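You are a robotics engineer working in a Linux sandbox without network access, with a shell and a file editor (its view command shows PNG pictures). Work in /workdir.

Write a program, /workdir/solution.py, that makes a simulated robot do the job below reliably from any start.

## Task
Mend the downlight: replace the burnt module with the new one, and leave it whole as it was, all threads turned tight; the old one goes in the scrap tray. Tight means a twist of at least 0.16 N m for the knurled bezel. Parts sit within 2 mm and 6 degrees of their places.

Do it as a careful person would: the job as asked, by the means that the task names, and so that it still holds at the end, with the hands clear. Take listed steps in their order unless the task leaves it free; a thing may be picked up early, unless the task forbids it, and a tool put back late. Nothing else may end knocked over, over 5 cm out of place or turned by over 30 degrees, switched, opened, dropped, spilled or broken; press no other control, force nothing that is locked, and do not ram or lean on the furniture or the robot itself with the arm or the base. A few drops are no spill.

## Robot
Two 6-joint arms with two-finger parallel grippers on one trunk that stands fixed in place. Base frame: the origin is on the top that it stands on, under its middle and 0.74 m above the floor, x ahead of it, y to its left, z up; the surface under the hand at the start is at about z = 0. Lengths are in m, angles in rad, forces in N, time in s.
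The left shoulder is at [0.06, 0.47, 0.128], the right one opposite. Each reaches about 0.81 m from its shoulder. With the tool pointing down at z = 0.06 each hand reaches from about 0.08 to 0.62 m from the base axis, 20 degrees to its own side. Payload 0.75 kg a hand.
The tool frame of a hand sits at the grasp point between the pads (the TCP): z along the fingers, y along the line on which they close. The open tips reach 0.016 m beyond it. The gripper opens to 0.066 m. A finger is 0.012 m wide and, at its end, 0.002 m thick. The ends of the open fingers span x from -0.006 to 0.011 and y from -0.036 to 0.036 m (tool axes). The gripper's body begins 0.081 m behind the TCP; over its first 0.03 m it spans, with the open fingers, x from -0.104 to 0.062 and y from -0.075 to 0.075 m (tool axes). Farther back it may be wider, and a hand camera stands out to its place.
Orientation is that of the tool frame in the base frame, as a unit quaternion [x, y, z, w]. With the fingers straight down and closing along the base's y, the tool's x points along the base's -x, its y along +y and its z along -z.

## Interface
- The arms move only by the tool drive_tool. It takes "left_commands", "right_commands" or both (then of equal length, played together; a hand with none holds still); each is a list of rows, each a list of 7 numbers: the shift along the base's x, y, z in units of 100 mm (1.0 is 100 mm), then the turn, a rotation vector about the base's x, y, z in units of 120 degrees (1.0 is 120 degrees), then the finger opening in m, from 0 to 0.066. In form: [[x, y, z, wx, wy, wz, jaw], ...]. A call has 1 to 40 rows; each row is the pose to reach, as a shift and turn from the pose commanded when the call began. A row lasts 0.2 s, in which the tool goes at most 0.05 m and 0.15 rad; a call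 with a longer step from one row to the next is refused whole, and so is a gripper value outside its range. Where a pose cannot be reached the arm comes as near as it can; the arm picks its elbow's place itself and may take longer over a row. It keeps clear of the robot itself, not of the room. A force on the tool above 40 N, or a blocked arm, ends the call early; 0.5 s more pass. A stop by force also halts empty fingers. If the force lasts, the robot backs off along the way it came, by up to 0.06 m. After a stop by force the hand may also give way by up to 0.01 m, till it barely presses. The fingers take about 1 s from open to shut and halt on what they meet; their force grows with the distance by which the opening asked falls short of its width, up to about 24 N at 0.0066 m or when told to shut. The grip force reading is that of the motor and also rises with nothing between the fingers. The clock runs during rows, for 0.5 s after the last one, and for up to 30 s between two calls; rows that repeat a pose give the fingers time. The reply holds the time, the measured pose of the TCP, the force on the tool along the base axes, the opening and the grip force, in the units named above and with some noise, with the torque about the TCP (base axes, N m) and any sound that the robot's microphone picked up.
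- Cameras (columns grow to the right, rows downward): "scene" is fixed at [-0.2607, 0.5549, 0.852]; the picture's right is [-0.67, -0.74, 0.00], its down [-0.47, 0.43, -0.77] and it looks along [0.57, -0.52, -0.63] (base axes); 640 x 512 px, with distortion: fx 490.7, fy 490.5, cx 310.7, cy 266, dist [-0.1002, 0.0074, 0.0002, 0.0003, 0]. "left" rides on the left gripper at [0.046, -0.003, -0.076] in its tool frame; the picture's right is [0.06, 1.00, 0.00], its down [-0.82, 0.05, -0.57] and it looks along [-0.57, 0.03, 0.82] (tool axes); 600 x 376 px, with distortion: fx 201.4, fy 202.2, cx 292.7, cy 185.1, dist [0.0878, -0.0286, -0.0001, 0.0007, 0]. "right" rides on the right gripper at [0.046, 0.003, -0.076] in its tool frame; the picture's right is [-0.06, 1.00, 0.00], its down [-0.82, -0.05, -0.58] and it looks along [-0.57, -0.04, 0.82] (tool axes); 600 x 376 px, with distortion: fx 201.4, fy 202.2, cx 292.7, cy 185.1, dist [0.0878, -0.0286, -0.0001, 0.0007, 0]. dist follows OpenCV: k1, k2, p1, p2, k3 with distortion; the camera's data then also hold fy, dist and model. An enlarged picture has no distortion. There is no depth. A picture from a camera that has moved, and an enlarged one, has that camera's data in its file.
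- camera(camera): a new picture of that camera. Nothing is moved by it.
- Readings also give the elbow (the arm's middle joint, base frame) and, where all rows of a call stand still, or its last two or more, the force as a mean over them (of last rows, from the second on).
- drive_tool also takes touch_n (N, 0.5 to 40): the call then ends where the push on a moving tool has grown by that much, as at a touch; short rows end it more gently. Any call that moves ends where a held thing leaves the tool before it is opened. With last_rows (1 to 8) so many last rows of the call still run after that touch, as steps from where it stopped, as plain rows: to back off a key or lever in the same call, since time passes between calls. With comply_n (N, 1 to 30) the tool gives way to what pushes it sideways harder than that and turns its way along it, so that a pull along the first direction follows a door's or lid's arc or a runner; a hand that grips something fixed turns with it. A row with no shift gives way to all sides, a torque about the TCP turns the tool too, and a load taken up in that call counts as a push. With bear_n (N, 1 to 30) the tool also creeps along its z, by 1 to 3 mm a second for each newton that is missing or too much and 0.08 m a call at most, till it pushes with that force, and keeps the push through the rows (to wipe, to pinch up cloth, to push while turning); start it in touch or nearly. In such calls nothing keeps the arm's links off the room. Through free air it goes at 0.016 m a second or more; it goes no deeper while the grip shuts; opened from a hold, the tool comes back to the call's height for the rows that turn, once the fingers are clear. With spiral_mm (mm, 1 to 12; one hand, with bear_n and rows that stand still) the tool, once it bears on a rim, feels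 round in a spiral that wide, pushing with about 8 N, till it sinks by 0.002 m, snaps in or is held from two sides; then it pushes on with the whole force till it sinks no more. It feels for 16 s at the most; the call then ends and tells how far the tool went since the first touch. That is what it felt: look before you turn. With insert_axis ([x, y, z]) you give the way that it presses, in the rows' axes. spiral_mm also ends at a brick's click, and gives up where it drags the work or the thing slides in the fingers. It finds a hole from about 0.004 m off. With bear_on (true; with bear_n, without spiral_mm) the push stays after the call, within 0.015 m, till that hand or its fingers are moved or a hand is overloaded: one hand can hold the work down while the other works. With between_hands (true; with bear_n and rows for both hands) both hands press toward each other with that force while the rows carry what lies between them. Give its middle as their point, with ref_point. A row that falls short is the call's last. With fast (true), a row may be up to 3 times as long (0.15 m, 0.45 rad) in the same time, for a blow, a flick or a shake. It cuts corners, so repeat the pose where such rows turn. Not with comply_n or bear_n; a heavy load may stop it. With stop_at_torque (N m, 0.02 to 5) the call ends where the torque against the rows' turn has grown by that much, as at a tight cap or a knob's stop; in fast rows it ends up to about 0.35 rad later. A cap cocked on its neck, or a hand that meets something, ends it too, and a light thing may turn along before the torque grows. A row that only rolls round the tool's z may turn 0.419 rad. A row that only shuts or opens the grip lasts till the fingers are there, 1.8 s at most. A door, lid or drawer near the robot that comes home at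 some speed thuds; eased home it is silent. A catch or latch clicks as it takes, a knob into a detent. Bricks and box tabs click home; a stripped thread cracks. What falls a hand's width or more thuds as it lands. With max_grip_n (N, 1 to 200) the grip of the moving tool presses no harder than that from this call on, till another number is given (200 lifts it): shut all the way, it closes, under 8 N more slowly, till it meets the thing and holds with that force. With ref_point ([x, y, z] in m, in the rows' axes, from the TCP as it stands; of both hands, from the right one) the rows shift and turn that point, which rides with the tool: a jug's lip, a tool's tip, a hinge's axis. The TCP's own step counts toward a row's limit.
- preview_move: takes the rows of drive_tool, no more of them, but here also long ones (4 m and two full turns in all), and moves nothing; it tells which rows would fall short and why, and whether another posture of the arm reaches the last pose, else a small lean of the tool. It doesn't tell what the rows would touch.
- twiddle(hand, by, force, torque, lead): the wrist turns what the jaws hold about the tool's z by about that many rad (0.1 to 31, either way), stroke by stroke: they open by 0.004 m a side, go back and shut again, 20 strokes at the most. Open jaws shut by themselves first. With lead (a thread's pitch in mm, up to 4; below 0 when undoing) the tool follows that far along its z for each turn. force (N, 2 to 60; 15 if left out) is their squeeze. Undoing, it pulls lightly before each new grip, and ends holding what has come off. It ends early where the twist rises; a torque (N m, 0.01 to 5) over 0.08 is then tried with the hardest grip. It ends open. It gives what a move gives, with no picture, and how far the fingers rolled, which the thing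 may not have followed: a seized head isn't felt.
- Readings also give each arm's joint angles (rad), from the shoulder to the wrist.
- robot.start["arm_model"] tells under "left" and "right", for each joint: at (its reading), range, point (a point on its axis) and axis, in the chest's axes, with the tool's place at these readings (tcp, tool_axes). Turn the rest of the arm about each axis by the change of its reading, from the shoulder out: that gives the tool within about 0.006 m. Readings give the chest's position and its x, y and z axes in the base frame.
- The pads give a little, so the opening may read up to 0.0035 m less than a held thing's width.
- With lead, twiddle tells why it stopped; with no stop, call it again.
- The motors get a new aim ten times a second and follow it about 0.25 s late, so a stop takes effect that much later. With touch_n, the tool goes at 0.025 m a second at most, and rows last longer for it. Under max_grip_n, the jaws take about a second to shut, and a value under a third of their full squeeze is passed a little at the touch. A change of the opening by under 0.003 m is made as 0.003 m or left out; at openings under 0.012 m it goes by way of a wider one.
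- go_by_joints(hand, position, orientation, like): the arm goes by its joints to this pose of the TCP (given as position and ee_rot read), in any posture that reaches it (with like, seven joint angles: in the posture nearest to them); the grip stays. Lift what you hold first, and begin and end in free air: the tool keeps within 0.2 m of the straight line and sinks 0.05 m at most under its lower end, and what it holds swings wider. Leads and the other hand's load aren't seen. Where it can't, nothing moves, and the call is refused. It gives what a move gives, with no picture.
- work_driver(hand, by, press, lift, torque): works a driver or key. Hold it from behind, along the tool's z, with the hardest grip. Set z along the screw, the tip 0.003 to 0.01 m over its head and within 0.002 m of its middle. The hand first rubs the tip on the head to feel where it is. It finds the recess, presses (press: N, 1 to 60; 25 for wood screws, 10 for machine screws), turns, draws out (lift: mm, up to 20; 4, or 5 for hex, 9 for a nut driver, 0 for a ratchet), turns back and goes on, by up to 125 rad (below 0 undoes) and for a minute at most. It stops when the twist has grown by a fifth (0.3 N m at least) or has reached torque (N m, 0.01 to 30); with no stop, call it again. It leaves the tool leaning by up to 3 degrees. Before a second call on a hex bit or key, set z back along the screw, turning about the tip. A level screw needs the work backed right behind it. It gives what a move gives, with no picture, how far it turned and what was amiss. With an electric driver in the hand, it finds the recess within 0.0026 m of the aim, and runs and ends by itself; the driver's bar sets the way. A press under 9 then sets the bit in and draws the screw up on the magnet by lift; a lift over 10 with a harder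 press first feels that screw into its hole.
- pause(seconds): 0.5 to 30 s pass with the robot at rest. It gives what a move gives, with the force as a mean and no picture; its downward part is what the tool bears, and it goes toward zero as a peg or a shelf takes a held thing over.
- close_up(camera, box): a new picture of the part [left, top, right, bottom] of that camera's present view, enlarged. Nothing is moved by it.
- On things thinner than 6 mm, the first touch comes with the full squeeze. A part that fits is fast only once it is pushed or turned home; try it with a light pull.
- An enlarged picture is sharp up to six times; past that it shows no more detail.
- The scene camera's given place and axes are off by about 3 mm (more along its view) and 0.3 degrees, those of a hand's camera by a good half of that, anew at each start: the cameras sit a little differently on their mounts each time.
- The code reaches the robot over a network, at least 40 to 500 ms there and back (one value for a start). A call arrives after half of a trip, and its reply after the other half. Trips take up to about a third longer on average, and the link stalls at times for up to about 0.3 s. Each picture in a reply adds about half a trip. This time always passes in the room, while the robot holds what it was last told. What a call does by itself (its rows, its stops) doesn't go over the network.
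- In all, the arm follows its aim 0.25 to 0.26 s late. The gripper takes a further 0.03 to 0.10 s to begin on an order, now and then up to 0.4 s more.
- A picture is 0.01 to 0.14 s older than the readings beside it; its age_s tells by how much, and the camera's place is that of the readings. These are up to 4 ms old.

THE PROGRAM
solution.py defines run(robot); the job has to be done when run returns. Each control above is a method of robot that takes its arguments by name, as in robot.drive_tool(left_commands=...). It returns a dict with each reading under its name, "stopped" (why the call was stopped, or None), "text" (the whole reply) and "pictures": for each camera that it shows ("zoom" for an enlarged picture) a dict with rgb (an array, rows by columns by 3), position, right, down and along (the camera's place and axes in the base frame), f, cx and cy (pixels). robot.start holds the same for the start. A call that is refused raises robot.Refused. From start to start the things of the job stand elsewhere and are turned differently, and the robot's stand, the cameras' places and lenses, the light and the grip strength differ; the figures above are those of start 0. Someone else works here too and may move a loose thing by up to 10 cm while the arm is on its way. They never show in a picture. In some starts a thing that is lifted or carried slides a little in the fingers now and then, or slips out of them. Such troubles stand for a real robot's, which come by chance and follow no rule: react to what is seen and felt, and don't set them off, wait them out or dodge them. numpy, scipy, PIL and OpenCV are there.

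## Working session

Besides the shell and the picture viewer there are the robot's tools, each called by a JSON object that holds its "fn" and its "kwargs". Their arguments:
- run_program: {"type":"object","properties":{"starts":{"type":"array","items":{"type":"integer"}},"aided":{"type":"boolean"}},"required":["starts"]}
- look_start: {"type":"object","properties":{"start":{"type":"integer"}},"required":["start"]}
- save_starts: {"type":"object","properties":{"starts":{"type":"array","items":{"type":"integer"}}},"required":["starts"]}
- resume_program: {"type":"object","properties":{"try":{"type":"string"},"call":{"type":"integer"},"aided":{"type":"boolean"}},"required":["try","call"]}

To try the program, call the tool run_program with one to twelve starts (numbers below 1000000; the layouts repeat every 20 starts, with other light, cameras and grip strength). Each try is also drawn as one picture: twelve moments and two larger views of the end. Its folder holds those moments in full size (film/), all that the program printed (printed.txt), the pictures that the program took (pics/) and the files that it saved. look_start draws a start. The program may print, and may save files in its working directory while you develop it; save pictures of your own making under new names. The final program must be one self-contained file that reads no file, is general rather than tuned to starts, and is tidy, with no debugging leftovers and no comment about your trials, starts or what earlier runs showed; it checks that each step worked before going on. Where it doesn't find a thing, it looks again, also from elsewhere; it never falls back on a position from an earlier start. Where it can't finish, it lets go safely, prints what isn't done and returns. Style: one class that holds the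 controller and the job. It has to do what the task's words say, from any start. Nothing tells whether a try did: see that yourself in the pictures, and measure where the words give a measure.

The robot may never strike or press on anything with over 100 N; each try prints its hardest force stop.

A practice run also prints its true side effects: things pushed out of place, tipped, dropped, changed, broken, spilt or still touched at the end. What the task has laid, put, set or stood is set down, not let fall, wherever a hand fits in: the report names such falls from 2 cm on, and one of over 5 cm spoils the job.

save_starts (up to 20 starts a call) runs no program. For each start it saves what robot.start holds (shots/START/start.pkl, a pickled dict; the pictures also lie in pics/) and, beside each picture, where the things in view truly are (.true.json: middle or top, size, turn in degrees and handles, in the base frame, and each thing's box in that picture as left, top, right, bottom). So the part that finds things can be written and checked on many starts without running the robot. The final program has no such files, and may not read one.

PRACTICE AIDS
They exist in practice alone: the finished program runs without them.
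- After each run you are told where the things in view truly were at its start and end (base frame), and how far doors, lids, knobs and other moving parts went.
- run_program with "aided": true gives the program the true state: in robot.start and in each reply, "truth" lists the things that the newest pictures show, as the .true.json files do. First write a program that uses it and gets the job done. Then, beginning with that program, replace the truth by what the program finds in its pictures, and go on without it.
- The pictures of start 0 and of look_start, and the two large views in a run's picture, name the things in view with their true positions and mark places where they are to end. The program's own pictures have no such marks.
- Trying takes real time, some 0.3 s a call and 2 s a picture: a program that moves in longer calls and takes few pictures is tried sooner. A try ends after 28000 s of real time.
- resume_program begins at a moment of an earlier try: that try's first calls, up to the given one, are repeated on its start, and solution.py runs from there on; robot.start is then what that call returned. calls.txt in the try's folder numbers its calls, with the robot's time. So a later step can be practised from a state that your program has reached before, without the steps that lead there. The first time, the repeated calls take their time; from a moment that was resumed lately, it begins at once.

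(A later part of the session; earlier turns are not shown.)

View /workdir/mine/show.png

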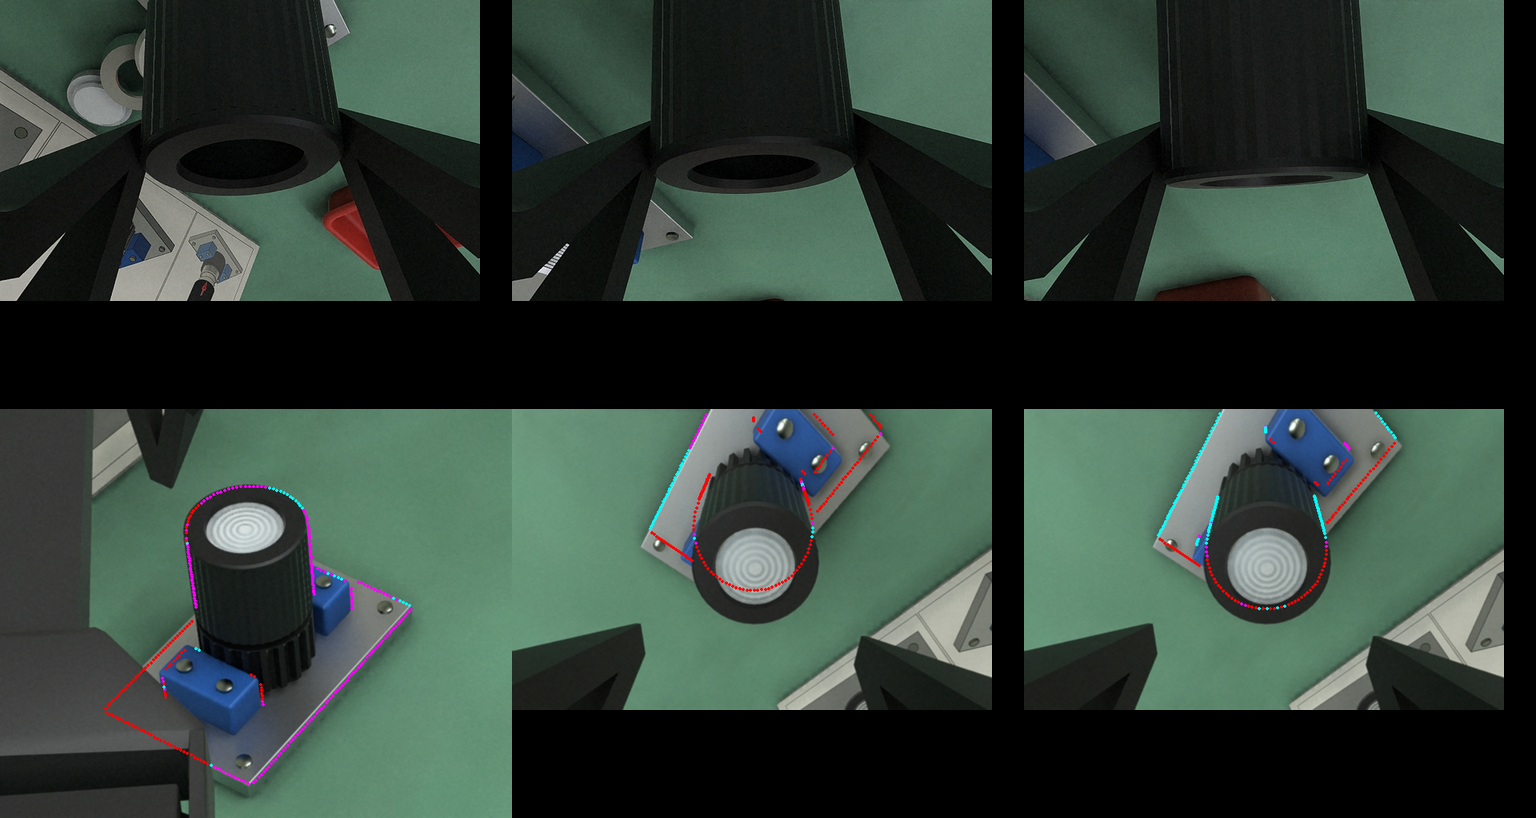

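```bash
cd /workdir; ls; wc -l src/*; cat b.sh; cat src/a_geom.py
```

```text
__pycache__
an1.py
an2.py
an20.py
an21.py
an22.py
an23.py
an24.py
an25.py
an26.py
an27.py
an28.py
an29.py
an3.py
an30.py
an31.py
an32.py
an33.py
an4.py
an5.py
an6.py
an7.py
an8.py
b.sh
ba.py
ba1.py
ba2.py
const0.py
ctl.py
ctl2.py
ctl3.py
e1.py
e10.py
e11.py
e2.py
e3.py
e4.py
e5.py
e6.py
e7.py
e8.py
e9.py
explib.py
head.py
kin.py
lg.sh
lib.py
mine
mont.py
pics
runs
shots
show.py
solution.py
src
src_old1
src_old2
src_old3
start0
t1.py
t2.py
t3.py
vis.py
  146 src/a_geom.py
  349 src/b_vision.py
  316 src/c_ctl.py
  350 src/d_job.py
   60 src/dev.py
    1 src/mark.py
   21 src/x1.py
   28 src/x2.py
   26 src/x3.py
    8 src/x4.py
   19 src/x5.py
   18 src/x6.py
    4 src/x7.py
 1346 total
#!/bin/bash
cd /workdir/src; cat a_geom.py b_vision.py c_ctl.py $( [ -f d_job.py ] && echo d_job.py ) dev.py "$@" > ../solution.py; python -m py_compile ../solution.py
"""Mend a downlight: swap its burnt module for the new one and screw it together again."""
from functools import partial
from types import SimpleNamespace

import cv2
import numpy as np
from numpy.linalg import inv, norm
from scipy.spatial.transform import Rotation

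UP = np.array([0.0, 0.0, 1.0])
DOWN = np.diag([-1.0, 1.0, -1.0, 1.0])
OPEN = 0.066
PADS = np.array([0.0, 0.0, 0.012])  # the place in the tool's frame where parts are held
LEAN = 0.25
REACH = 0.575  # level, from the shoulder
JOINTS = [0, 1, 3, 4, 5, 6]
MIRROR = np.array([-1.0, 1, 1, -1, 1, -1])  # makes the left joints count like the right ones
PLAY = np.array([5.5, 10.0, 8.5, 2.0, 2.5, 7.0]) / 1e3  # how far each joint trails its aim
ROLL_LIMIT = 2.8
TIGHT_HEIGHT = 0.0485  # of the bezel's foot
TIGHT_TWIST = 0.16

# Spread of the arm's errors: joint offsets, give under gravity, camera mount, foot of the arm.
ARM_ERRORS = np.r_[[0.035] * 6, 0, 0.02, 0.01, 0, 0.01, 0, [0.002] * 3, [0.004] * 3, 0.008, 0.008, 0.004]


# ---------------------------------------------------------------- geometry

def frame(shift=(0, 0, 0), turn=(0, 0, 0)):
    pose = np.eye(4)
    pose[:3, :3] = cv2.Rodrigues(np.array(turn, float))[0]
    pose[:3, 3] = shift
    return pose


def pose_of(position, axes):
    return frame(position, Rotation.from_matrix(np.array(axes, float).T).as_rotvec())


def turn_of(pose):
    return Rotation.from_matrix(pose[:3, :3]).as_rotvec()


def twist_of(pose):
    return np.r_[pose[:3, 3], turn_of(pose)]


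def place(pose, points):
    return np.asarray(points, float) @ pose[:3, :3].T + pose[:3, 3]


def shifted(pose, by):
    return frame(by) @ pose


def unit(v):
    return v / (norm(v, axis=-1, keepdims=True) + 1e-12)


def wrap(angle, period=2 * np.pi):
    return (angle + period / 2) % period - period / 2


def yaw_of(pose):
    return np.arctan2(pose[1, 0], pose[0, 0])


def heading_of(tool):
    """The way a hand faces: at right angles to the line on which it closes."""
    return np.arctan2(-tool[0, 1], tool[1, 1])


def tilt_of(pose):
    return np.arccos(np.clip(pose[2, 2], -1, 1))


def swing(a, b):
    """The shortest turn that takes direction a to direction b."""
    axis = np.cross(a, b)
    return unit(axis) * np.arctan2(norm(axis), a @ b)


def tool_pose(point, heading, lean=0.0):
    """Fingers down with their pads at a point, their tips leaning forward."""
    return frame(point, UP * heading) @ DOWN @ frame(turn=(0, -lean, 0)) @ frame(-PADS)


def on_bench(pose):
    return frame(pose[:3, 3] * (1, 1, 0), UP * yaw_of(pose))


def apart(a, b):
    """The level distance between points."""
    return norm((a - b)[..., :2], axis=-1)


def ramp(x, low, high):
    return np.clip((x - low) / (high - low), 0, 1)


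# ---------------------------------------------------------------- kinematics

def forward(arm, q):
    """Tool pose and Jacobian at the joint angles q."""
    pose, axes, points = np.eye(4), [], []
    for axis, point, angle in zip(arm.axes, arm.points, q - arm.zero):
        axes.append(pose[:3, :3] @ axis)
        points.append(place(pose, point))
        link = frame(turn=axis * angle)
        link[:3, 3] = point - link[:3, :3] @ point
        pose = pose @ link
    pose = pose @ arm.tool
    axes = np.array(axes)
    return pose, np.vstack([np.cross(axes, pose[:3, 3] - points).T, axes.T])


def inverse(arm, goal, q):
    """Joint angles near q for a tool pose, or as close to it as the arm gets."""
    q = np.array(q, float)
    for _ in range(25):
        pose, jac = forward(arm, q)
        error = np.r_[goal[:3, 3] - pose[:3, 3], turn_of(goal @ inv(pose))]
        if np.abs(error).max() < 1e-5:
            break
        step = np.linalg.solve(jac.T @ jac + 1e-5 * np.eye(6), jac.T @ error)
        q += step * min(1, 0.4 / np.abs(step).max())
        q[2] = max(q[2], 0.3)
    return q


def short_steps(arm, start, end):
    """The step between two sets of joint angles, cut into pieces that fit into a row."""
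    step = twist_of(inv(forward(arm, start)[0]) @ forward(arm, end)[0])
    turn_limit = 0.41 if np.array_equal(start[:5], end[:5]) else 0.14
    return np.linspace(start, end, int(max(norm(step[:3]) / 0.046, norm(step[3:]) / turn_limit)) + 2)[1:]


def true_tool(arm, q, errors):
    """Where the tool really is when the joints read q."""
    lever = forward(arm, q)[1][2]
    return shifted(forward(arm, q + errors[:6] + errors[6:12] * lever)[0], errors[18:])


def true_camera(arm, q, errors):
    return true_tool(arm, q, errors) @ frame(errors[12:15], errors[15:18]) @ arm.mount
```

```bash
cd /workdir; cat src/b_vision.py
```

```text
# ---------------------------------------------------------------- pictures

BENCH = np.array([92.0, 134.0, 108.0])  # pictures are balanced so that the bench has this colour


def camera_pose(picture):
    return pose_of(picture["position"], [picture["right"], picture["down"], picture["along"]])


def project(lens, points):
    """Pixels of points given in the camera's frame."""
    depth = np.maximum(points[..., 2], 1e-3)
    x, y = points[..., 0] / depth, points[..., 1] / depth
    if lens.get("dist") is not None:
        r2 = np.minimum(x * x + y * y, 2.5)
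        bend = 1 + lens["dist"][0] * r2 + lens["dist"][1] * r2 * r2
        x, y = x * bend, y * bend
    return np.stack([lens["f"] * x + lens["cx"], lens.get("fy", lens["f"]) * y + lens["cy"]], -1)


def make_view(picture, pose):
    """A colour-balanced picture with a soft mask for each colour that matters."""
    image = cv2.GaussianBlur(np.asarray(picture["rgb"], np.float32), (0, 0), 0.7)
    r, g, b = cv2.split(image)
    bench = (g > 1.2 * r) & (g > 1.1 * b) & (g > 50)
    if bench.mean() > 0.01:
        image *= (BENCH / np.median(image[bench], axis=0)).astype(np.float32)
    r, g, b = cv2.split(image)
    light = (r + g + b) / 3
    scale = light + 15
    green = ramp((g - np.maximum(r, b)) / scale, 0.06, 0.14) * ramp(light, 35, 50)
    blue = ramp((b - np.maximum(r, g)) / scale, 0.15, 0.35) * ramp(b, 40, 60)
    yellow = ramp((np.minimum(r, g) - b) / scale, 0.42, 0.6)
    red = ramp((r - g) / scale, 0.4, 0.7)
    brown = ramp((r - b) / scale, 0.18, 0.3) * (1 - yellow) * (1 - red)
    grey = (1 - green) * (1 - blue) * (1 - yellow) * (1 - red) * (1 - brown)
    masks = dict(green=green, blue=blue, yellow=yellow, red=red, brown=brown, any=np.ones_like(light),
                 dim=ramp(light, 85, 65) * (1 - blue) * (1 - brown) * (1 - red),
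                 dark=grey * ramp(light, 75, 55), pale=grey * ramp(light, 55, 75))
    return SimpleNamespace(lens=picture, pose=pose, image=image, light=light, masks=masks)


def mask(view, colours):
    if colours not in view.masks:
        view.masks[colours] = np.minimum(1, sum(view.masks[name] for name in colours.split()))
    return view.masks[colours]


def sample(image, pixels):
    flat = pixels.reshape(len(pixels), -1, 2).astype(np.float32)
    values = cv2.remap(image, flat[..., 0], flat[..., 1], cv2.INTER_LINEAR, borderMode=cv2.BORDER_CONSTANT)
    return values.reshape(pixels.shape[:-1] + image.shape[2:])


# ---------------------------------------------------------------- outlines
# An outline is a list of edges (points, outward directions, colours inside, colours outside)
# in the thing's own frame, as seen from an eye at some place in that frame.

NEAR, FAR = (0.15, 2), (-2, 0)
SHADES = {"lighter": 1, "darker": -1}


def rim(eye, radius, z, side=(-2, 2), centre=(0, 0), count=90):
    """A level circle; side limits it by the cosine of the angle towards the eye."""
    angle = np.arange(count) * 2 * np.pi / count
    out = np.c_[np.cos(angle), np.sin(angle), 0 * angle]
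    points = out * radius + [*centre, z]
    facing = (unit((eye - points)[:, :2]) * out[:, :2]).sum(1)
    keep = (facing > side[0]) & (facing < side[1])
    return points[keep], np.cross(UP, out[keep]), out[keep]


def flanks(eye, radius, low, high):
    """The two sides of an upright cylinder."""
    z = np.arange(low + 0.001, high, 0.0015)
    spread = np.arccos(min(1, radius / norm(eye[:2])))
    angle = np.repeat(np.arctan2(eye[1], eye[0]) + np.array([-spread, spread]), len(z))
    out = np.c_[np.cos(angle), np.sin(angle), 0 * angle]
    return out * radius + np.outer(np.tile(z, 2), UP), np.tile(UP, (len(out), 1)), out


def stretch(start, end, out):
    count = int(norm(np.subtract(end, start)) / 0.002)
    points = np.linspace(start, end, count + 1)[1:-1]
    return points, np.tile(unit(np.subtract(end, start)), (len(points), 1)), np.tile(out, (len(points), 1))


def join(edges):
    return tuple(np.concatenate(part) for part in zip(*edges))


def block(eye, low, high, rounding):
    """The silhouette of a box with rounded edges."""
    corners, edges = np.array([np.add(low, rounding), np.subtract(high, rounding)]), []
    for axis in range(3):
        a, b = (axis + 1) % 3, (axis + 2) % 3
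        for i, j in np.ndindex(2, 2):
            ends, out = corners.copy(), np.zeros(3)
            ends[:, a], ends[:, b], out[a], out[b] = corners[i, a], corners[j, b], 2 * i - 1, 2 * j - 1
            faces = out * (eye - ends[0]) > rounding
            if faces[a] != faces[b]:
                across = unit(np.cross(ends[1] - ends[0], eye - ends[0]))
                across *= np.sign(across @ out)
                edges.append(stretch(*(ends + rounding * across), across))
    return join(edges)


def behind_cylinder(points, eye, radius, low, high):
    ray = eye - points + 1e-12
    span = np.sort(np.c_[low - points[:, 2], high - points[:, 2]] / ray[:, 2:], 1).clip(0, 1)
    nearest = -(points[:, :2] * ray[:, :2]).sum(1) / (ray[:, :2] ** 2).sum(1)
    nearest = np.clip(nearest, span[:, 0], span[:, 1])
    return (span[:, 1] > span[:, 0]) & (norm(points[:, :2] + nearest[:, None] * ray[:, :2], axis=1) < radius)


def behind_box(points, eye, low, high):
    ray = eye - points + 1e-12
    a, b = (low - points) / ray, (high - points) / ray
    return np.maximum(np.minimum(a, b).max(1), 0) < np.minimum(np.maximum(a, b).min(1), 1)


def without(edge, hidden):
    return tuple(part[~hidden] for part in edge)


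def jig_outline(eye):
    """The plate and the two blue blocks that hold the lamp."""
    blocks = [np.array([(-0.0221, a, 0.0063), (0.0221, b, 0.03105)]) for a, b in ((0.027, 0.0502), (-0.0502, -0.027))]
    corners = np.array([(1, 1, 1), (-1, 1, 1), (-1, -1, 1), (1, -1, 1)]) * (0.045, 0.07, 0.0085)
    plate = join([stretch(a, b, unit((a + b) * (1, 1, 0))) for a, b in zip(corners, np.roll(corners, 1, 0))])
    for low, high in blocks:
        plate = without(plate, behind_box(plate[0], eye, low - 0.002, high + 0.002))
    jaws = join([block(eye, low, high, 0.00225) for low, high in blocks])
    jaws = without(jaws, jaws[0][:, 2] < 0.0115)
    return [(without(edge, behind_cylinder(edge[0], eye, 0.031, 0, 0.105)), inside, outside)
            for edge, inside, outside in ((plate, "pale", "green"), (jaws, "blue", "pale green"))]


def bezel_outline(eye):
    return [(rim(eye, 0.02857, 0.05045, FAR), "dim", "lighter"),
            (flanks(eye, 0.0288, 0.001, 0.049), "dim", "lighter"),
            (rim(eye, 0.0287, 0.0, NEAR), "dim", "lighter"),
            (rim(eye, 0.01903, 0.05155), "any", "any")]


def lens_outline(eye):
    """The lens on its reflector, which mirrors whatever is round it."""
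    return [(rim(eye, 0.0225, 0.0248, (-0.6, 0)), "pale", "green dark blue"),
            (rim(eye, 0.0213, 0.026, (-2, -0.8)), "pale", "green dark blue"),
            (rim(eye, 0.0225, 0.018, NEAR), "any", "darker"),
            (rim(eye, 0.0225, 0.0248, NEAR), "any", "any"),
            (rim(eye, 0.0225, 0.0, NEAR), "any", "any"),
            (rim(eye, 0.01636, 0.026), "any", "lighter"),
            (rim(eye, 0.01485, 0.026), "any", "darker")]


def module_outline(eye, body, emitter, surround):
    return [(rim(eye, 0.0205, 0.011, FAR), body, surround),
            (rim(eye, 0.0085, 0.015), emitter, body),
            (rim(eye, 0.0205, 0.011, NEAR), "any", "darker"),
            (rim(eye, 0.0205, 0.0, NEAR), "any", "any"),
            (flanks(eye, 0.0205, 0, 0.011), "any", "any")]


def burnt_outline(eye):
    return module_outline(eye, "brown", "dark pale", "green dark blue pale red")


def new_outline(eye):
    dots = join([rim(eye, 0.00184, 0.0111, centre=(x, 0), count=16) for x in (-0.016, 0.016)])
    return module_outline(eye, "pale", "yellow", "green dark blue") + [(dots, "yellow brown", "pale")]


def lamp_outline(eye):
    """The jig with the closed lamp in it."""
    lift = UP * TIGHT_HEIGHT
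    return jig_outline(eye) + [((edge[0] + lift, *edge[1:]), a, b) for edge, a, b in bezel_outline(eye - lift)[:2]]


# ---------------------------------------------------------------- the things of the job
# Swatches are the colours that a thing shows at points of its own frame, whose origin is at its foot.

def ring(radius, z, count=16):
    return rim(UP, radius, z, count=count)[0]


def patch(xs, ys, z):
    """A grid of points, mirrored into all four quarters."""
    return np.array([(a * x, b * y, z) for x in xs for y in ys for a in (-1, 1) for b in (-1, 1)])


def border(x, y, z):
    return np.vstack([patch([x], np.linspace(0.1, 0.9, 3) * y, z), patch(np.linspace(0.1, 0.9, 3) * x, [y], z)])


LAMP = SimpleNamespace(name="lamp", radius=0.05, turns=12, sure=0.3, swatches=[
    ("blue", patch([0.005, 0.017], [0.034, 0.044], 0.031)), ("dim", ring(0.024, 0.1)), ("pale", ring(0.008, 0.097)),
    ("pale dark blue", border(0.038, 0.063, 0.008)), ("green", border(0.058, 0.083, 0))])
TRAY = SimpleNamespace(name="scrap tray", radius=0.09, height=0.035, turns=18, sure=0.17, swatches=[
    ("red", border(0.055, 0.07, 0.034), "green", border(0.065, 0.08, 0.034)), ("not green", border(0.055, 0.07, 0.034)),
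    ("not green", border(0.044, 0.059, 0)), ("not red", border(0.07, 0.085, 0.034))])

# hold: height of the finger pads on a part; entry and seat: heights of its foot as it meets the lamp and at home.
BEZEL = SimpleNamespace(
    name="bezel", radius=0.0287, height=0.0515, hold=0.027, entry=0.097, seat=0.053, turns=1, sure=0.5,
    outline=bezel_outline,
    swatches=[("dim", ring(0.024, 0.0515)), ("dim", ring(0.024, 0.008)), ("green", ring(0.046, 0.026)),
              ("green", ring(0.055, 0.026))])
LENS = SimpleNamespace(
    name="lens with its reflector", radius=0.0225, height=0.026, hold=0.011, entry=0.0755, seat=0.071, turns=1,
    sure=0.55, outline=lens_outline,
    swatches=[("pale", ring(0.004, 0.026)), ("pale", ring(0.018, 0.026)), ("green", ring(0.029, 0.023)),
              ("green", ring(0.033, 0.023))])
BURNT = SimpleNamespace(
    name="burnt module", radius=0.0205, height=0.015, hold=0.009, entry=0.068, seat=0.06, turns=1, sure=0.4,
    outline=burnt_outline,
    swatches=[("brown", ring(0.016, 0.011)), ("dark pale", ring(0.004, 0.015)), ("green red", ring(0.032, 0.008))])
NEW = SimpleNamespace(
    name="new module", radius=0.0205, height=0.015, hold=0.009, entry=0.068, seat=0.06, turns=1, sure=0.45,
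    outline=new_outline,
    swatches=[("yellow brown", ring(0.004, 0.015)), ("pale", ring(0.016, 0.011)), ("green", ring(0.032, 0.008))])


def grid(xs, ys, step):
    return np.array([(x, y, 0) for x in np.arange(*xs, step) for y in np.arange(*ys, step)])


def coverage(view, spots, colours, points, *more):
    """For each spot, the share of the points round it that show one of the colours (and likewise for more pairs)."""
    if colours.startswith("not "):
        return 1 - coverage(view, spots, colours[4:], points)
    pairs, shares = [(colours, points), *zip(more[::2], more[1::2])], []
    for part in np.array_split(spots, len(spots) // 30000 + 1):
        shown = [sample(mask(view, colours), project(view.lens, place(inv(view.pose), part[:, None] + points)))
                 for colours, points in pairs]
        shares.append(np.prod(shown, 0).mean(1))
    return np.concatenate(shares)


def search(view, thing):
    """The pose on the bench at which a thing's swatches fit a picture best, and how well they do."""
    best = 0.0, None
    spots = grid((0.0, 0.7), (-0.6, 0.6), min(0.004, thing.radius / 8))
    for yaw in np.arange(thing.turns) * np.pi / thing.turns:
        turn, left, score = frame(turn=UP * yaw), spots, np.ones(len(spots))
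        for swatch in thing.swatches:
            if len(left):
                score = score * coverage(view, left, *(x if isinstance(x, str) else place(turn, x) for x in swatch))
                left, score = left[score > 0.05], score[score > 0.05]
        if len(left) and score.max() > best[0]:
            top = score > 0.9 * score.max()
            top &= norm(left - left[score.argmax()], axis=1) < thing.radius / 2
            best = score.max(), shifted(turn, left[top].mean(0))
    return best


# ---------------------------------------------------------------- fitting

def drawn(view, seen, edge):
    """Those points of an edge that lie in the picture, their pixels and outward directions there."""
    points, along, out = edge
    pixels = project(view.lens, place(seen, points))
    normals = unit(project(view.lens, place(seen, points + 1e-4 * along)) - pixels)[:, ::-1] * (1, -1)
    normals *= np.sign((normals * (project(view.lens, place(seen, points + 1e-4 * out)) - pixels)).sum(1))[:, None]
    keep = ((pixels > 4) & (pixels < np.array(view.light.shape[::-1]) - 5)).all(1)
    return points[keep], pixels[keep], normals[keep]


def belongs(view, inside, outside, inner, outer):
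    """How well two sets of pixels show an edge's inside and outside; each is a function that picks from an image."""
    if outside in SHADES:
        return inner(mask(view, inside)) * ramp(SHADES[outside] * (outer(view.light) - inner(view.light)), 0, 8)
    return inner(mask(view, inside)) * outer(mask(view, outside))


def match_edges(view, seen, outline, reach):
    """Look along each outline point's normal for the colour change that belongs there."""
    found = [(np.zeros((0, 3)), np.zeros((0, 2)), np.zeros((0, 2)), np.zeros(0))]
    steps = np.arange(-reach - 2, reach + 3.0)
    for edge, inside, outside in outline(inv(seen)[:3, 3]):
        points, pixels, normals = drawn(view, seen, edge)
        if not len(points) or (inside == "any" and reach > 6):
            continue
        lines = pixels[:, None] + steps[:, None] * normals[:, None]
        colour = sample(view.image, lines)
        change = norm(colour[:, 2:] - colour[:, :-2], axis=2)
        before, here, after = change[:, :-2], change[:, 1:-1], change[:, 2:]
        fits = belongs(view, inside, outside, partial(sample, pixels=lines[:, :-4]), partial(sample, pixels=lines[:, 4:]))
        weight = fits * ramp(here, 5, 16) * (here >= before) * (here >= after)
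        best = np.arange(len(points)), (weight * np.sqrt(here) * np.exp(-0.5 * (steps[2:-2] / reach) ** 2)).argmax(1)
        fine = 0.5 * (before - after)[best] / np.minimum((before + after - 2 * here)[best], -1e-6)
        offset = best[1] - reach + np.clip(fine, -0.5, 0.5)
        found.append((points, pixels + offset[:, None] * normals, normals, weight[best]))
    return join(found)


def slide(view, pose, outline, reach):
    """Shift a pose across the picture, by up to reach pixels, to where its outline fits best."""
    seen, size = inv(view.pose) @ pose, (2 * reach + 1,) * 2
    votes = np.zeros(size, np.float32)
    for edge, inside, outside in outline(inv(seen)[:3, 3]):
        if outside != "any":
            for _, pixel, normal in zip(*drawn(view, seen, edge)):
                windows = (partial(cv2.getRectSubPix, patchSize=size, center=pixel + k * normal) for k in (-3, 3))
                votes += belongs(view, inside, outside, *windows)
    row, column = np.unravel_index(cv2.GaussianBlur(votes, (0, 0), 1).argmax(), size)
    seen[:2, 3] += (np.array([column, row]) - reach) * seen[2, 3] / view.lens["f"]
    return view.pose @ seen


def fit(view, pose, outline, spread=(0.01,) * 3 + (0.1,) * 3, reaches=(12, 6, 3, 3)):
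    """The pose that lays an outline on the picture's edges; spread is how well the guess is known."""
    guess, x, prior = inv(view.pose) @ pose, np.zeros(6), np.array(spread) ** -2.0

    def misfit(x):
        return ((project(view.lens, place(guess @ frame(x[:3], x[3:]), points)) - pixels) * normals).sum(1)

    for reach in reaches:
        points, pixels, normals, weight = match_edges(view, guess @ frame(x[:3], x[3:]), outline, reach)
        miss = misfit(x)
        jac = np.stack([(misfit(x + 1e-6 * e) - miss) / 1e-6 for e in np.eye(6)], 1)
        for scale in np.geomspace(reach / 2, max(0.5, reach / 8), 4):
            trust = weight / (1 + (miss / scale) ** 2) ** 2 / max(1, scale) ** 2
            certainty = jac.T @ (trust[:, None] * jac) + np.diag(prior)
            step = -np.linalg.solve(certainty, jac.T @ (trust * miss) + prior * x)
            x, miss = x + step, miss + jac @ step
    good = (np.abs(miss) < 1.2) & (weight > 0.3)
    return SimpleNamespace(pose=view.pose @ guess @ frame(x[:3], x[3:]), spread=inv(certainty),
                           count=good.sum(), share=good.sum() / max(1, len(good)))


def measure(view, guesses, part, reach):
    """Fit a part's outline, starting from each guess and from reach pixels round it; None if it isn't there."""
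    best = None
    for pose in guesses:
        for start in (pose, slide(view, pose, part.outline, reach)):
            found = fit(view, start, part.outline, reaches=(10, 5, 3, 3))
            if part is NEW:
                circle = ring(0.016, 0.011, 120)
                dots = coverage(view, place(found.pose, circle), "yellow brown", np.zeros((1, 3)))
                dots = sum(np.roll(dots[:60] + dots[60:], k) * (4 - abs(k)) for k in range(-3, 4))
                turn = frame(turn=UP * wrap(dots.argmax() * np.pi / 60, np.pi))
                found = fit(view, found.pose @ turn, part.outline, reaches=(4, 3))
            if best is None or found.count > best.count:
                best = found
            if best.share > 0.8 and best.count > 150:
                return best
    return best if best.share > 0.5 and best.count > 100 else None
```

```bash
cd /workdir; cat src/c_ctl.py
```

```text
class Mender:
    """Drives both arms and does the job. A step that goes wrong raises RuntimeError."""

    def __init__(self, robot):
        self.robot = robot
        self.state = dict(robot.start)
        self.lenses = dict(robot.start["pictures"])
        self.arms = {side: self.make_arm(side) for side in ("left", "right")}
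        self.worker = None  # the arm that works at the lamp
        self.jig = None
        self.stack = [BURNT, LENS, BEZEL]  # what sits on the lamp, from the bottom up
        self.loose = {}  # by name: each thing on the bench, and its pose

    # ------------------------------------------------------------ readings

    def make_arm(self, side):
        model = self.state["arm_model"][side]
        chest = pose_of(self.state["chest position"], self.state["chest axes"])
        signs = MIRROR if side == "left" else np.ones(6)
        arm = SimpleNamespace(
            side=side, signs=signs, zero=np.array(model["at"])[JOINTS] * signs,
            points=place(chest, np.array(model["point"])[JOINTS]),
            axes=unit(np.array(model["axis"])[JOINTS] @ chest[:3, :3].T) * signs[:, None],
            tool=chest @ pose_of(model["tcp"], model["tool_axes"]),
            errors=np.zeros(len(ARM_ERRORS)), doubt=np.diag(ARM_ERRORS ** 2), slack=np.zeros(6),
            jaw=OPEN, part=None, held=None)
        arm.shoulder, arm.q = arm.points[1], arm.zero.copy()
        arm.mount = inv(arm.tool) @ camera_pose(self.lenses[side])
        arm.aim = inverse(arm, tool_pose(place(arm.tool, PADS) + 0.008 * UP, heading_of(arm.tool)), arm.q)
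        return arm

    def ask(self, control, **arguments):
        try:
            reply = getattr(self.robot, control)(**arguments)
        except self.robot.Refused as refusal:
            raise RuntimeError(f"the robot refused: {refusal}") from refusal
        self.state.update(reply)
        for side, arm in self.arms.items():
            if side + "_position" in reply:
                pose = frame(reply[side + "_position"], Rotation.from_quat(reply[side + "_ee_rot"]).as_rotvec())
                arm.q = inverse(arm, pose, np.array(reply[side + "_joint angles"])[JOINTS] * arm.signs)
        return reply

    def hand(self, arm):
        return true_tool(arm, arm.q, arm.errors)

    def tip(self, arm):
        """The point of the tool that is steered: the held part's foot, or else the pads."""
        return arm.held[:3, 3] if arm.part else PADS

    def other(self, arm):
        return self.arms["left" if arm.side == "right" else "right"]

    def push(self, arm):
        """The upward force on a hand."""
        return self.state[arm.side + "_contact_force"][2]

    def twist(self, arm):
        """The torque with which a hand screws in."""
        return self.state[arm.side + "_ft_torque"][2]

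    def holds(self, arm, part):
        return arm.jaw == 0 and abs(self.state[arm.side + "_grip_width"] - 2 * part.radius + 0.0015) < 0.004

    def bearing(self, arm, point):
        return np.arctan2(point[1] - arm.shoulder[1], point[0] - arm.shoulder[0])

    def joints_for(self, arm, pose, near=None):
        """The joint readings at which the tool truly has this pose."""
        q = near
        if near is None:
            bearing = self.bearing(arm, pose[:3, 3])
            q = np.array([bearing, 0.1, 1.7, 0, 1.3, wrap(bearing - heading_of(pose))])
        q = inverse(arm, shifted(pose, -arm.errors[18:]), q)
        return q - arm.errors[:6] - arm.errors[6:12] * forward(arm, q)[1][2]

    # ------------------------------------------------------------ moving

    def drive(self, arm, aims, **options):
        """Play joint aims as rows, keeping track of the aim and of each joint's slack; tells if a stop ended it."""
        aims = [aim for a, b in zip([arm.aim, *aims], aims) for aim in short_steps(arm, a, b)]
        for first in range(0, len(aims), 40):
            path, before = np.array([arm.aim, *aims[first:first + 40]]), arm.q
            start, *poses = (forward(arm, aim)[0] for aim in path)
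            rows = [[*(pose - start)[:3, 3] * 10, *turn_of(pose @ inv(start)) / np.radians(120), arm.jaw]
                    for pose in poses]
            reply = self.ask("drive_tool", **{arm.side + "_commands": np.array(rows).tolist()}, **options)
            moved = arm.q - before
            if reply["stopped"]:
                path = np.concatenate([np.linspace(a, b, 20) for a, b in zip(path, path[1:])])
                path = path[:norm(path - (arm.aim + moved), axis=1).argmin() + 1]
            if len(rows) == 1:
                slack = np.clip(arm.slack + path[-1] - arm.aim - moved, -PLAY, PLAY)
                arm.slack = np.where(np.abs(moved) > 0.003, np.sign(moved) * PLAY, slack)
            else:
                for step in np.diff(path, axis=0):
                    arm.slack = np.clip(arm.slack + step, -PLAY, PLAY)
            arm.aim = path[-1]
            if reply["stopped"]:
                if not options:
                    raise RuntimeError(reply["stopped"])
                return True
        return False

    def follow(self, arm, path):
        """Lead the joints along a path, with each aim ahead of its joint by the joint's play."""
        aims, slack, last = [], arm.slack, arm.q
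        for q in path:
            slack, last = np.clip(slack + 4 * (q - last), -PLAY, PLAY), q
            aims.append(arm.aim + q - arm.q + slack - arm.slack)
        self.drive(arm, aims)

    def travel(self, arm, goal, height=None):
        """Go straight to a tool pose; height, if given, tells how high to be at each point of the way."""
        start, end = self.hand(arm), self.joints_for(arm, goal)
        shift, tilt = (goal - start)[:3, 3], swing(start[:3, 2], goal[:3, 2])
        swept = max(norm(tilt), abs(end[0] - arm.q[0])) + abs(end[5] - arm.q[5])
        count = int(max(norm(shift) / (0.02 if arm.part else 0.03), swept / 0.11)) + 1
        path, q = [], arm.q
        for share in np.arange(1, count + 1) / count:
            pose = frame(turn=tilt * share) @ start
            pose[:3, 3] = start[:3, 3] + shift * share
            if height:
                pose[2, 3] = height(pose[:3, 3])
            q = self.joints_for(arm, pose, q)
            path.append(np.r_[q[:5], arm.q[5] + (end[5] - arm.q[5]) * share])
        self.follow(arm, path)

    def obstacles(self):
        """Middle, radius and height of each thing that is known to stand on the bench."""
        things = [(pose[:3, 3], thing.radius, thing.height) for thing, pose in self.loose.values()]
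        if self.jig is not None:
            top = self.stack[-1].seat + self.stack[-1].height if self.stack else NEW.entry
            things += [(self.jig[:3, 3], 0.03, top), (self.jig[:3, 3], 0.055, 0.035)]
        return things

    def hop(self, arm, goal):
        """Go to a tool pose, rising over whatever stands in the way."""
        ends = self.hand(arm)[:3, 3], goal[:3, 3]
        below, least = (norm(arm.held[:3, 3]), 0.02) if arm.part else (0.018, 0.065)

        def height(point):
            over = [top + 0.015 - max(0, apart(point, middle) - radius - 0.045)
                    for middle, radius, top in self.obstacles()]
            return max(below + max(least, *over), *(end[2] - apart(point, end) for end in ends))

        if apart(*ends) > 0.015:
            if height(ends[0]) > ends[0][2] + 0.003:
                self.rise(arm, height(ends[0]) - ends[0][2])
            self.travel(arm, goal, height)
            if height(ends[1]) < ends[1][2] + 0.003:
                return
        self.travel(arm, goal)

    def rise(self, arm, by):
        self.travel(arm, shifted(self.hand(arm), UP * by))

    def rest(self, arm):
        """Take a hand out of the way, to its own side."""
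        goal = tool_pose((0.27, arm.shoulder[1], 0.26), 0)
        if apart(self.hand(arm)[:3, 3], goal[:3, 3]) > 0.05:
            if self.hand(arm)[2, 3] < 0.14:
                self.rise(arm, 0.15 - self.hand(arm)[2, 3])
            self.travel(arm, goal)

    def nudge(self, arm, shift, turn):
        """Shift the tip by a little while turning the tool, allowing for the play in the joints."""
        pose, jac = forward(arm, arm.q)
        effect = jac[:3] - np.cross(pose[:3, :3] @ self.tip(arm), jac[3:].T).T
        aim, aim_jac = forward(arm, arm.aim)
        free = -0.8 * (PLAY + arm.slack), 0.8 * (PLAY - arm.slack)
        order = np.r_[0, 0, 0, turn]
        for gain in [1] + [0.8] * 7:
            turns = np.linalg.solve(aim_jac, order)
            order[:3] += gain * (shift - effect @ (turns - np.clip(turns, *free)))
        order[:3] *= min(1, 0.04 / (norm(order[:3]) + 1e-9))
        self.drive(arm, [inverse(arm, frame(aim[:3, 3] + order[:3], turn) @ frame(turn=turn_of(aim)), arm.aim)])

    def miss(self, arm, goal):
        """The shift of the tip, and the turn if it is worth making, that take the tool to a pose."""
        hand = self.hand(arm)
        turn = turn_of(goal @ inv(hand))
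        return place(goal, self.tip(arm)) - place(hand, self.tip(arm)), turn * (norm(turn) > 0.01)

    def settle(self, arm, goal, within):
        """Nudge the tool until its tip is where it would be at a pose."""
        for _ in range(12):
            shift, turn = self.miss(arm, goal)
            level = abs(shift[2]) < 0.0015
            if level and norm(shift[:2]) < within and norm(turn) < 0.02:
                return
            self.nudge(arm, shift * (0.8, 0.8, 0 if level else 0.6), 0.5 * turn)
        if norm(self.miss(arm, goal)[0]) > 0.004:
            raise RuntimeError("the hand does not get to its place")

    def creep(self, arm, goal, pace=0.004):
        """Go up or down to a tool pose until there or until something is met; tells how far short it is."""
        shift, turn = self.miss(arm, goal)
        way, free, stalls = np.sign(shift[2]), None, 0
        for _ in range(40):
            left = way * shift[2]
            if left < 0.001 or stalls > 3:
                break
            step, steer = min(pace, left), stalls < 2
            self.nudge(arm, np.r_[shift[:2] * steer, way * step], 0.6 * turn * steer)
            shift, turn = self.miss(arm, goal)
            stalls = stalls + 1 if left - way * shift[2] < 0.6 * step else 0
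            against = -way * self.push(arm)
            if free is not None and against - free > (4 if stalls else 10):
                break
            if free is None or not stalls:
                free = against
        return way * shift[2]

    def roll(self, arm, angle, pace=0.4, **options):
        """Turn the last joint alone; a positive angle screws a thread in."""
        count = int(abs(angle) / pace) + 1
        return self.drive(arm, [arm.aim + np.eye(6)[5] * angle * k / count for k in range(1, count + 1)], **options)

    def grip(self, arm, opening):
        arm.jaw = opening
        self.drive(arm, [arm.aim])

    # ------------------------------------------------------------ looking

    def look(self, camera, centre=None, radius=0.0):
        """A view from a camera: the whole picture, or enlarged round a ball."""
        lens, arm = self.lenses[camera], self.arms.get(camera)
        if centre is None:
            picture = self.ask("camera", camera=camera)["pictures"][camera]
        else:
            pose = true_camera(arm, arm.q, arm.errors) if arm else camera_pose(lens)
            corners = place(inv(pose), centre) + radius * np.vstack([np.eye(3), -np.eye(3)])
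            pixels, size = project(lens, corners), np.array(np.shape(lens["rgb"])[1::-1])
            half = size * np.clip((np.ptp(pixels, axis=0) / size).max(), 1 / 6, 1) / 2
            middle = np.clip((pixels.min(0) + pixels.max(0)) / 2, half, size - half)
            box = np.r_[middle - half, middle + half].round().astype(int).tolist()
            picture = self.ask("close_up", camera=camera, box=box)["pictures"]["zoom"]
        pose = camera_pose(picture)
        if arm:
            arm.q = inverse(arm, pose @ inv(arm.mount), arm.q)
            pose = true_camera(arm, arm.q, arm.errors)
        return make_view(picture, pose)

    def correct(self, arm, view, found, known, leeway):
        """Correct an arm's model by a thing that it sees, whose pose is known within some leeway.

        Gives the thing's pose as the corrected arm sees it, or None if the two don't agree."""
        seen = inv(view.pose) @ found.pose

        def misfit(errors):
            return twist_of(inv(true_camera(arm, arm.q, errors) @ seen) @ known)

        errors, noise = arm.errors, 2 * found.spread + np.diag(np.square(leeway))
        for _ in range(3):
            miss = misfit(errors)
            jac = np.stack([(misfit(errors + 1e-5 * e) - miss) / 1e-5 for e in np.eye(len(errors))], 1)
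            weight, miss = inv(jac @ arm.doubt @ jac.T + noise), miss + jac @ (arm.errors - errors)
            gain = arm.doubt @ jac.T @ weight
            errors = arm.errors - gain @ miss
        if miss @ weight @ miss > 80:
            return None
        arm.errors, arm.doubt = errors, arm.doubt - gain @ jac @ arm.doubt
        return true_camera(arm, arm.q, errors) @ seen

    def spy(self, thing, cameras):
        """A thing's rough pose from the first of some cameras that shows it plainly."""
        for camera in cameras:
            score, pose = search(self.look(camera), thing)
            if score > thing.sure:
                return pose
        return None

    def find(self, thing, cameras=("scene", "left", "right")):
        """Look for a thing on the bench, and go on looking from other places if it doesn't show."""
        pose = self.spy(thing, cameras)
        for x, y in ((0.27, 0.3), (0.27, 0.12), (0.2, 0.45)):
            for arm in self.arms.values():
                if pose is None and not arm.part and not self.other(arm).part:
                    self.rest(self.other(arm))
                    self.rest(arm)
                    pose = self.spy(thing, ["scene"])
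                    if pose is None:
                        self.travel(arm, tool_pose((x, y * np.sign(arm.shoulder[1]), 0.24), 0, -0.2))
                        pose = self.spy(thing, [arm.side])
        if pose is None:
            raise RuntimeError(f"the {thing.name} is nowhere to be seen")
        if thing is not LAMP:
            self.loose[thing.name] = thing, pose
        return pose

    def inspect(self, arm, part, guess, margin=0.014):
        """A close look at a part that should be near a pose."""
        middle = place(guess, UP * part.height / 2)
        view = self.look(arm.side, middle, np.hypot(part.radius, part.height / 2) + margin)
        pitches = (frame(middle, self.hand(arm)[:3, 1] * pitch) @ frame(-middle) for pitch in (0, 0.15, -0.15))
        return view, measure(view, [pitch @ guess for pitch in pitches], part, 70)

    def check_hold(self, arm):
        """Measure how the part lies in the hand."""
        for _ in range(2):
            if not self.holds(arm, arm.part):
                break
            _, found = self.inspect(arm, arm.part, self.hand(arm) @ arm.held, 0.007)
            if found:
                arm.held = inv(self.hand(arm)) @ found.pose
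                return
        raise RuntimeError(f"the {arm.part.name} is not in the hand as it should be")

    def on_lamp(self, arm, part, height=None):
        """A part's pose in the jig's frame, if it is seen there."""
        guess = self.jig @ frame(UP * (height or part.seat), UP * np.pi / 2)
        _, found = self.inspect(arm, part, guess, 0.007)
        return inv(self.jig) @ found.pose if found else None
```

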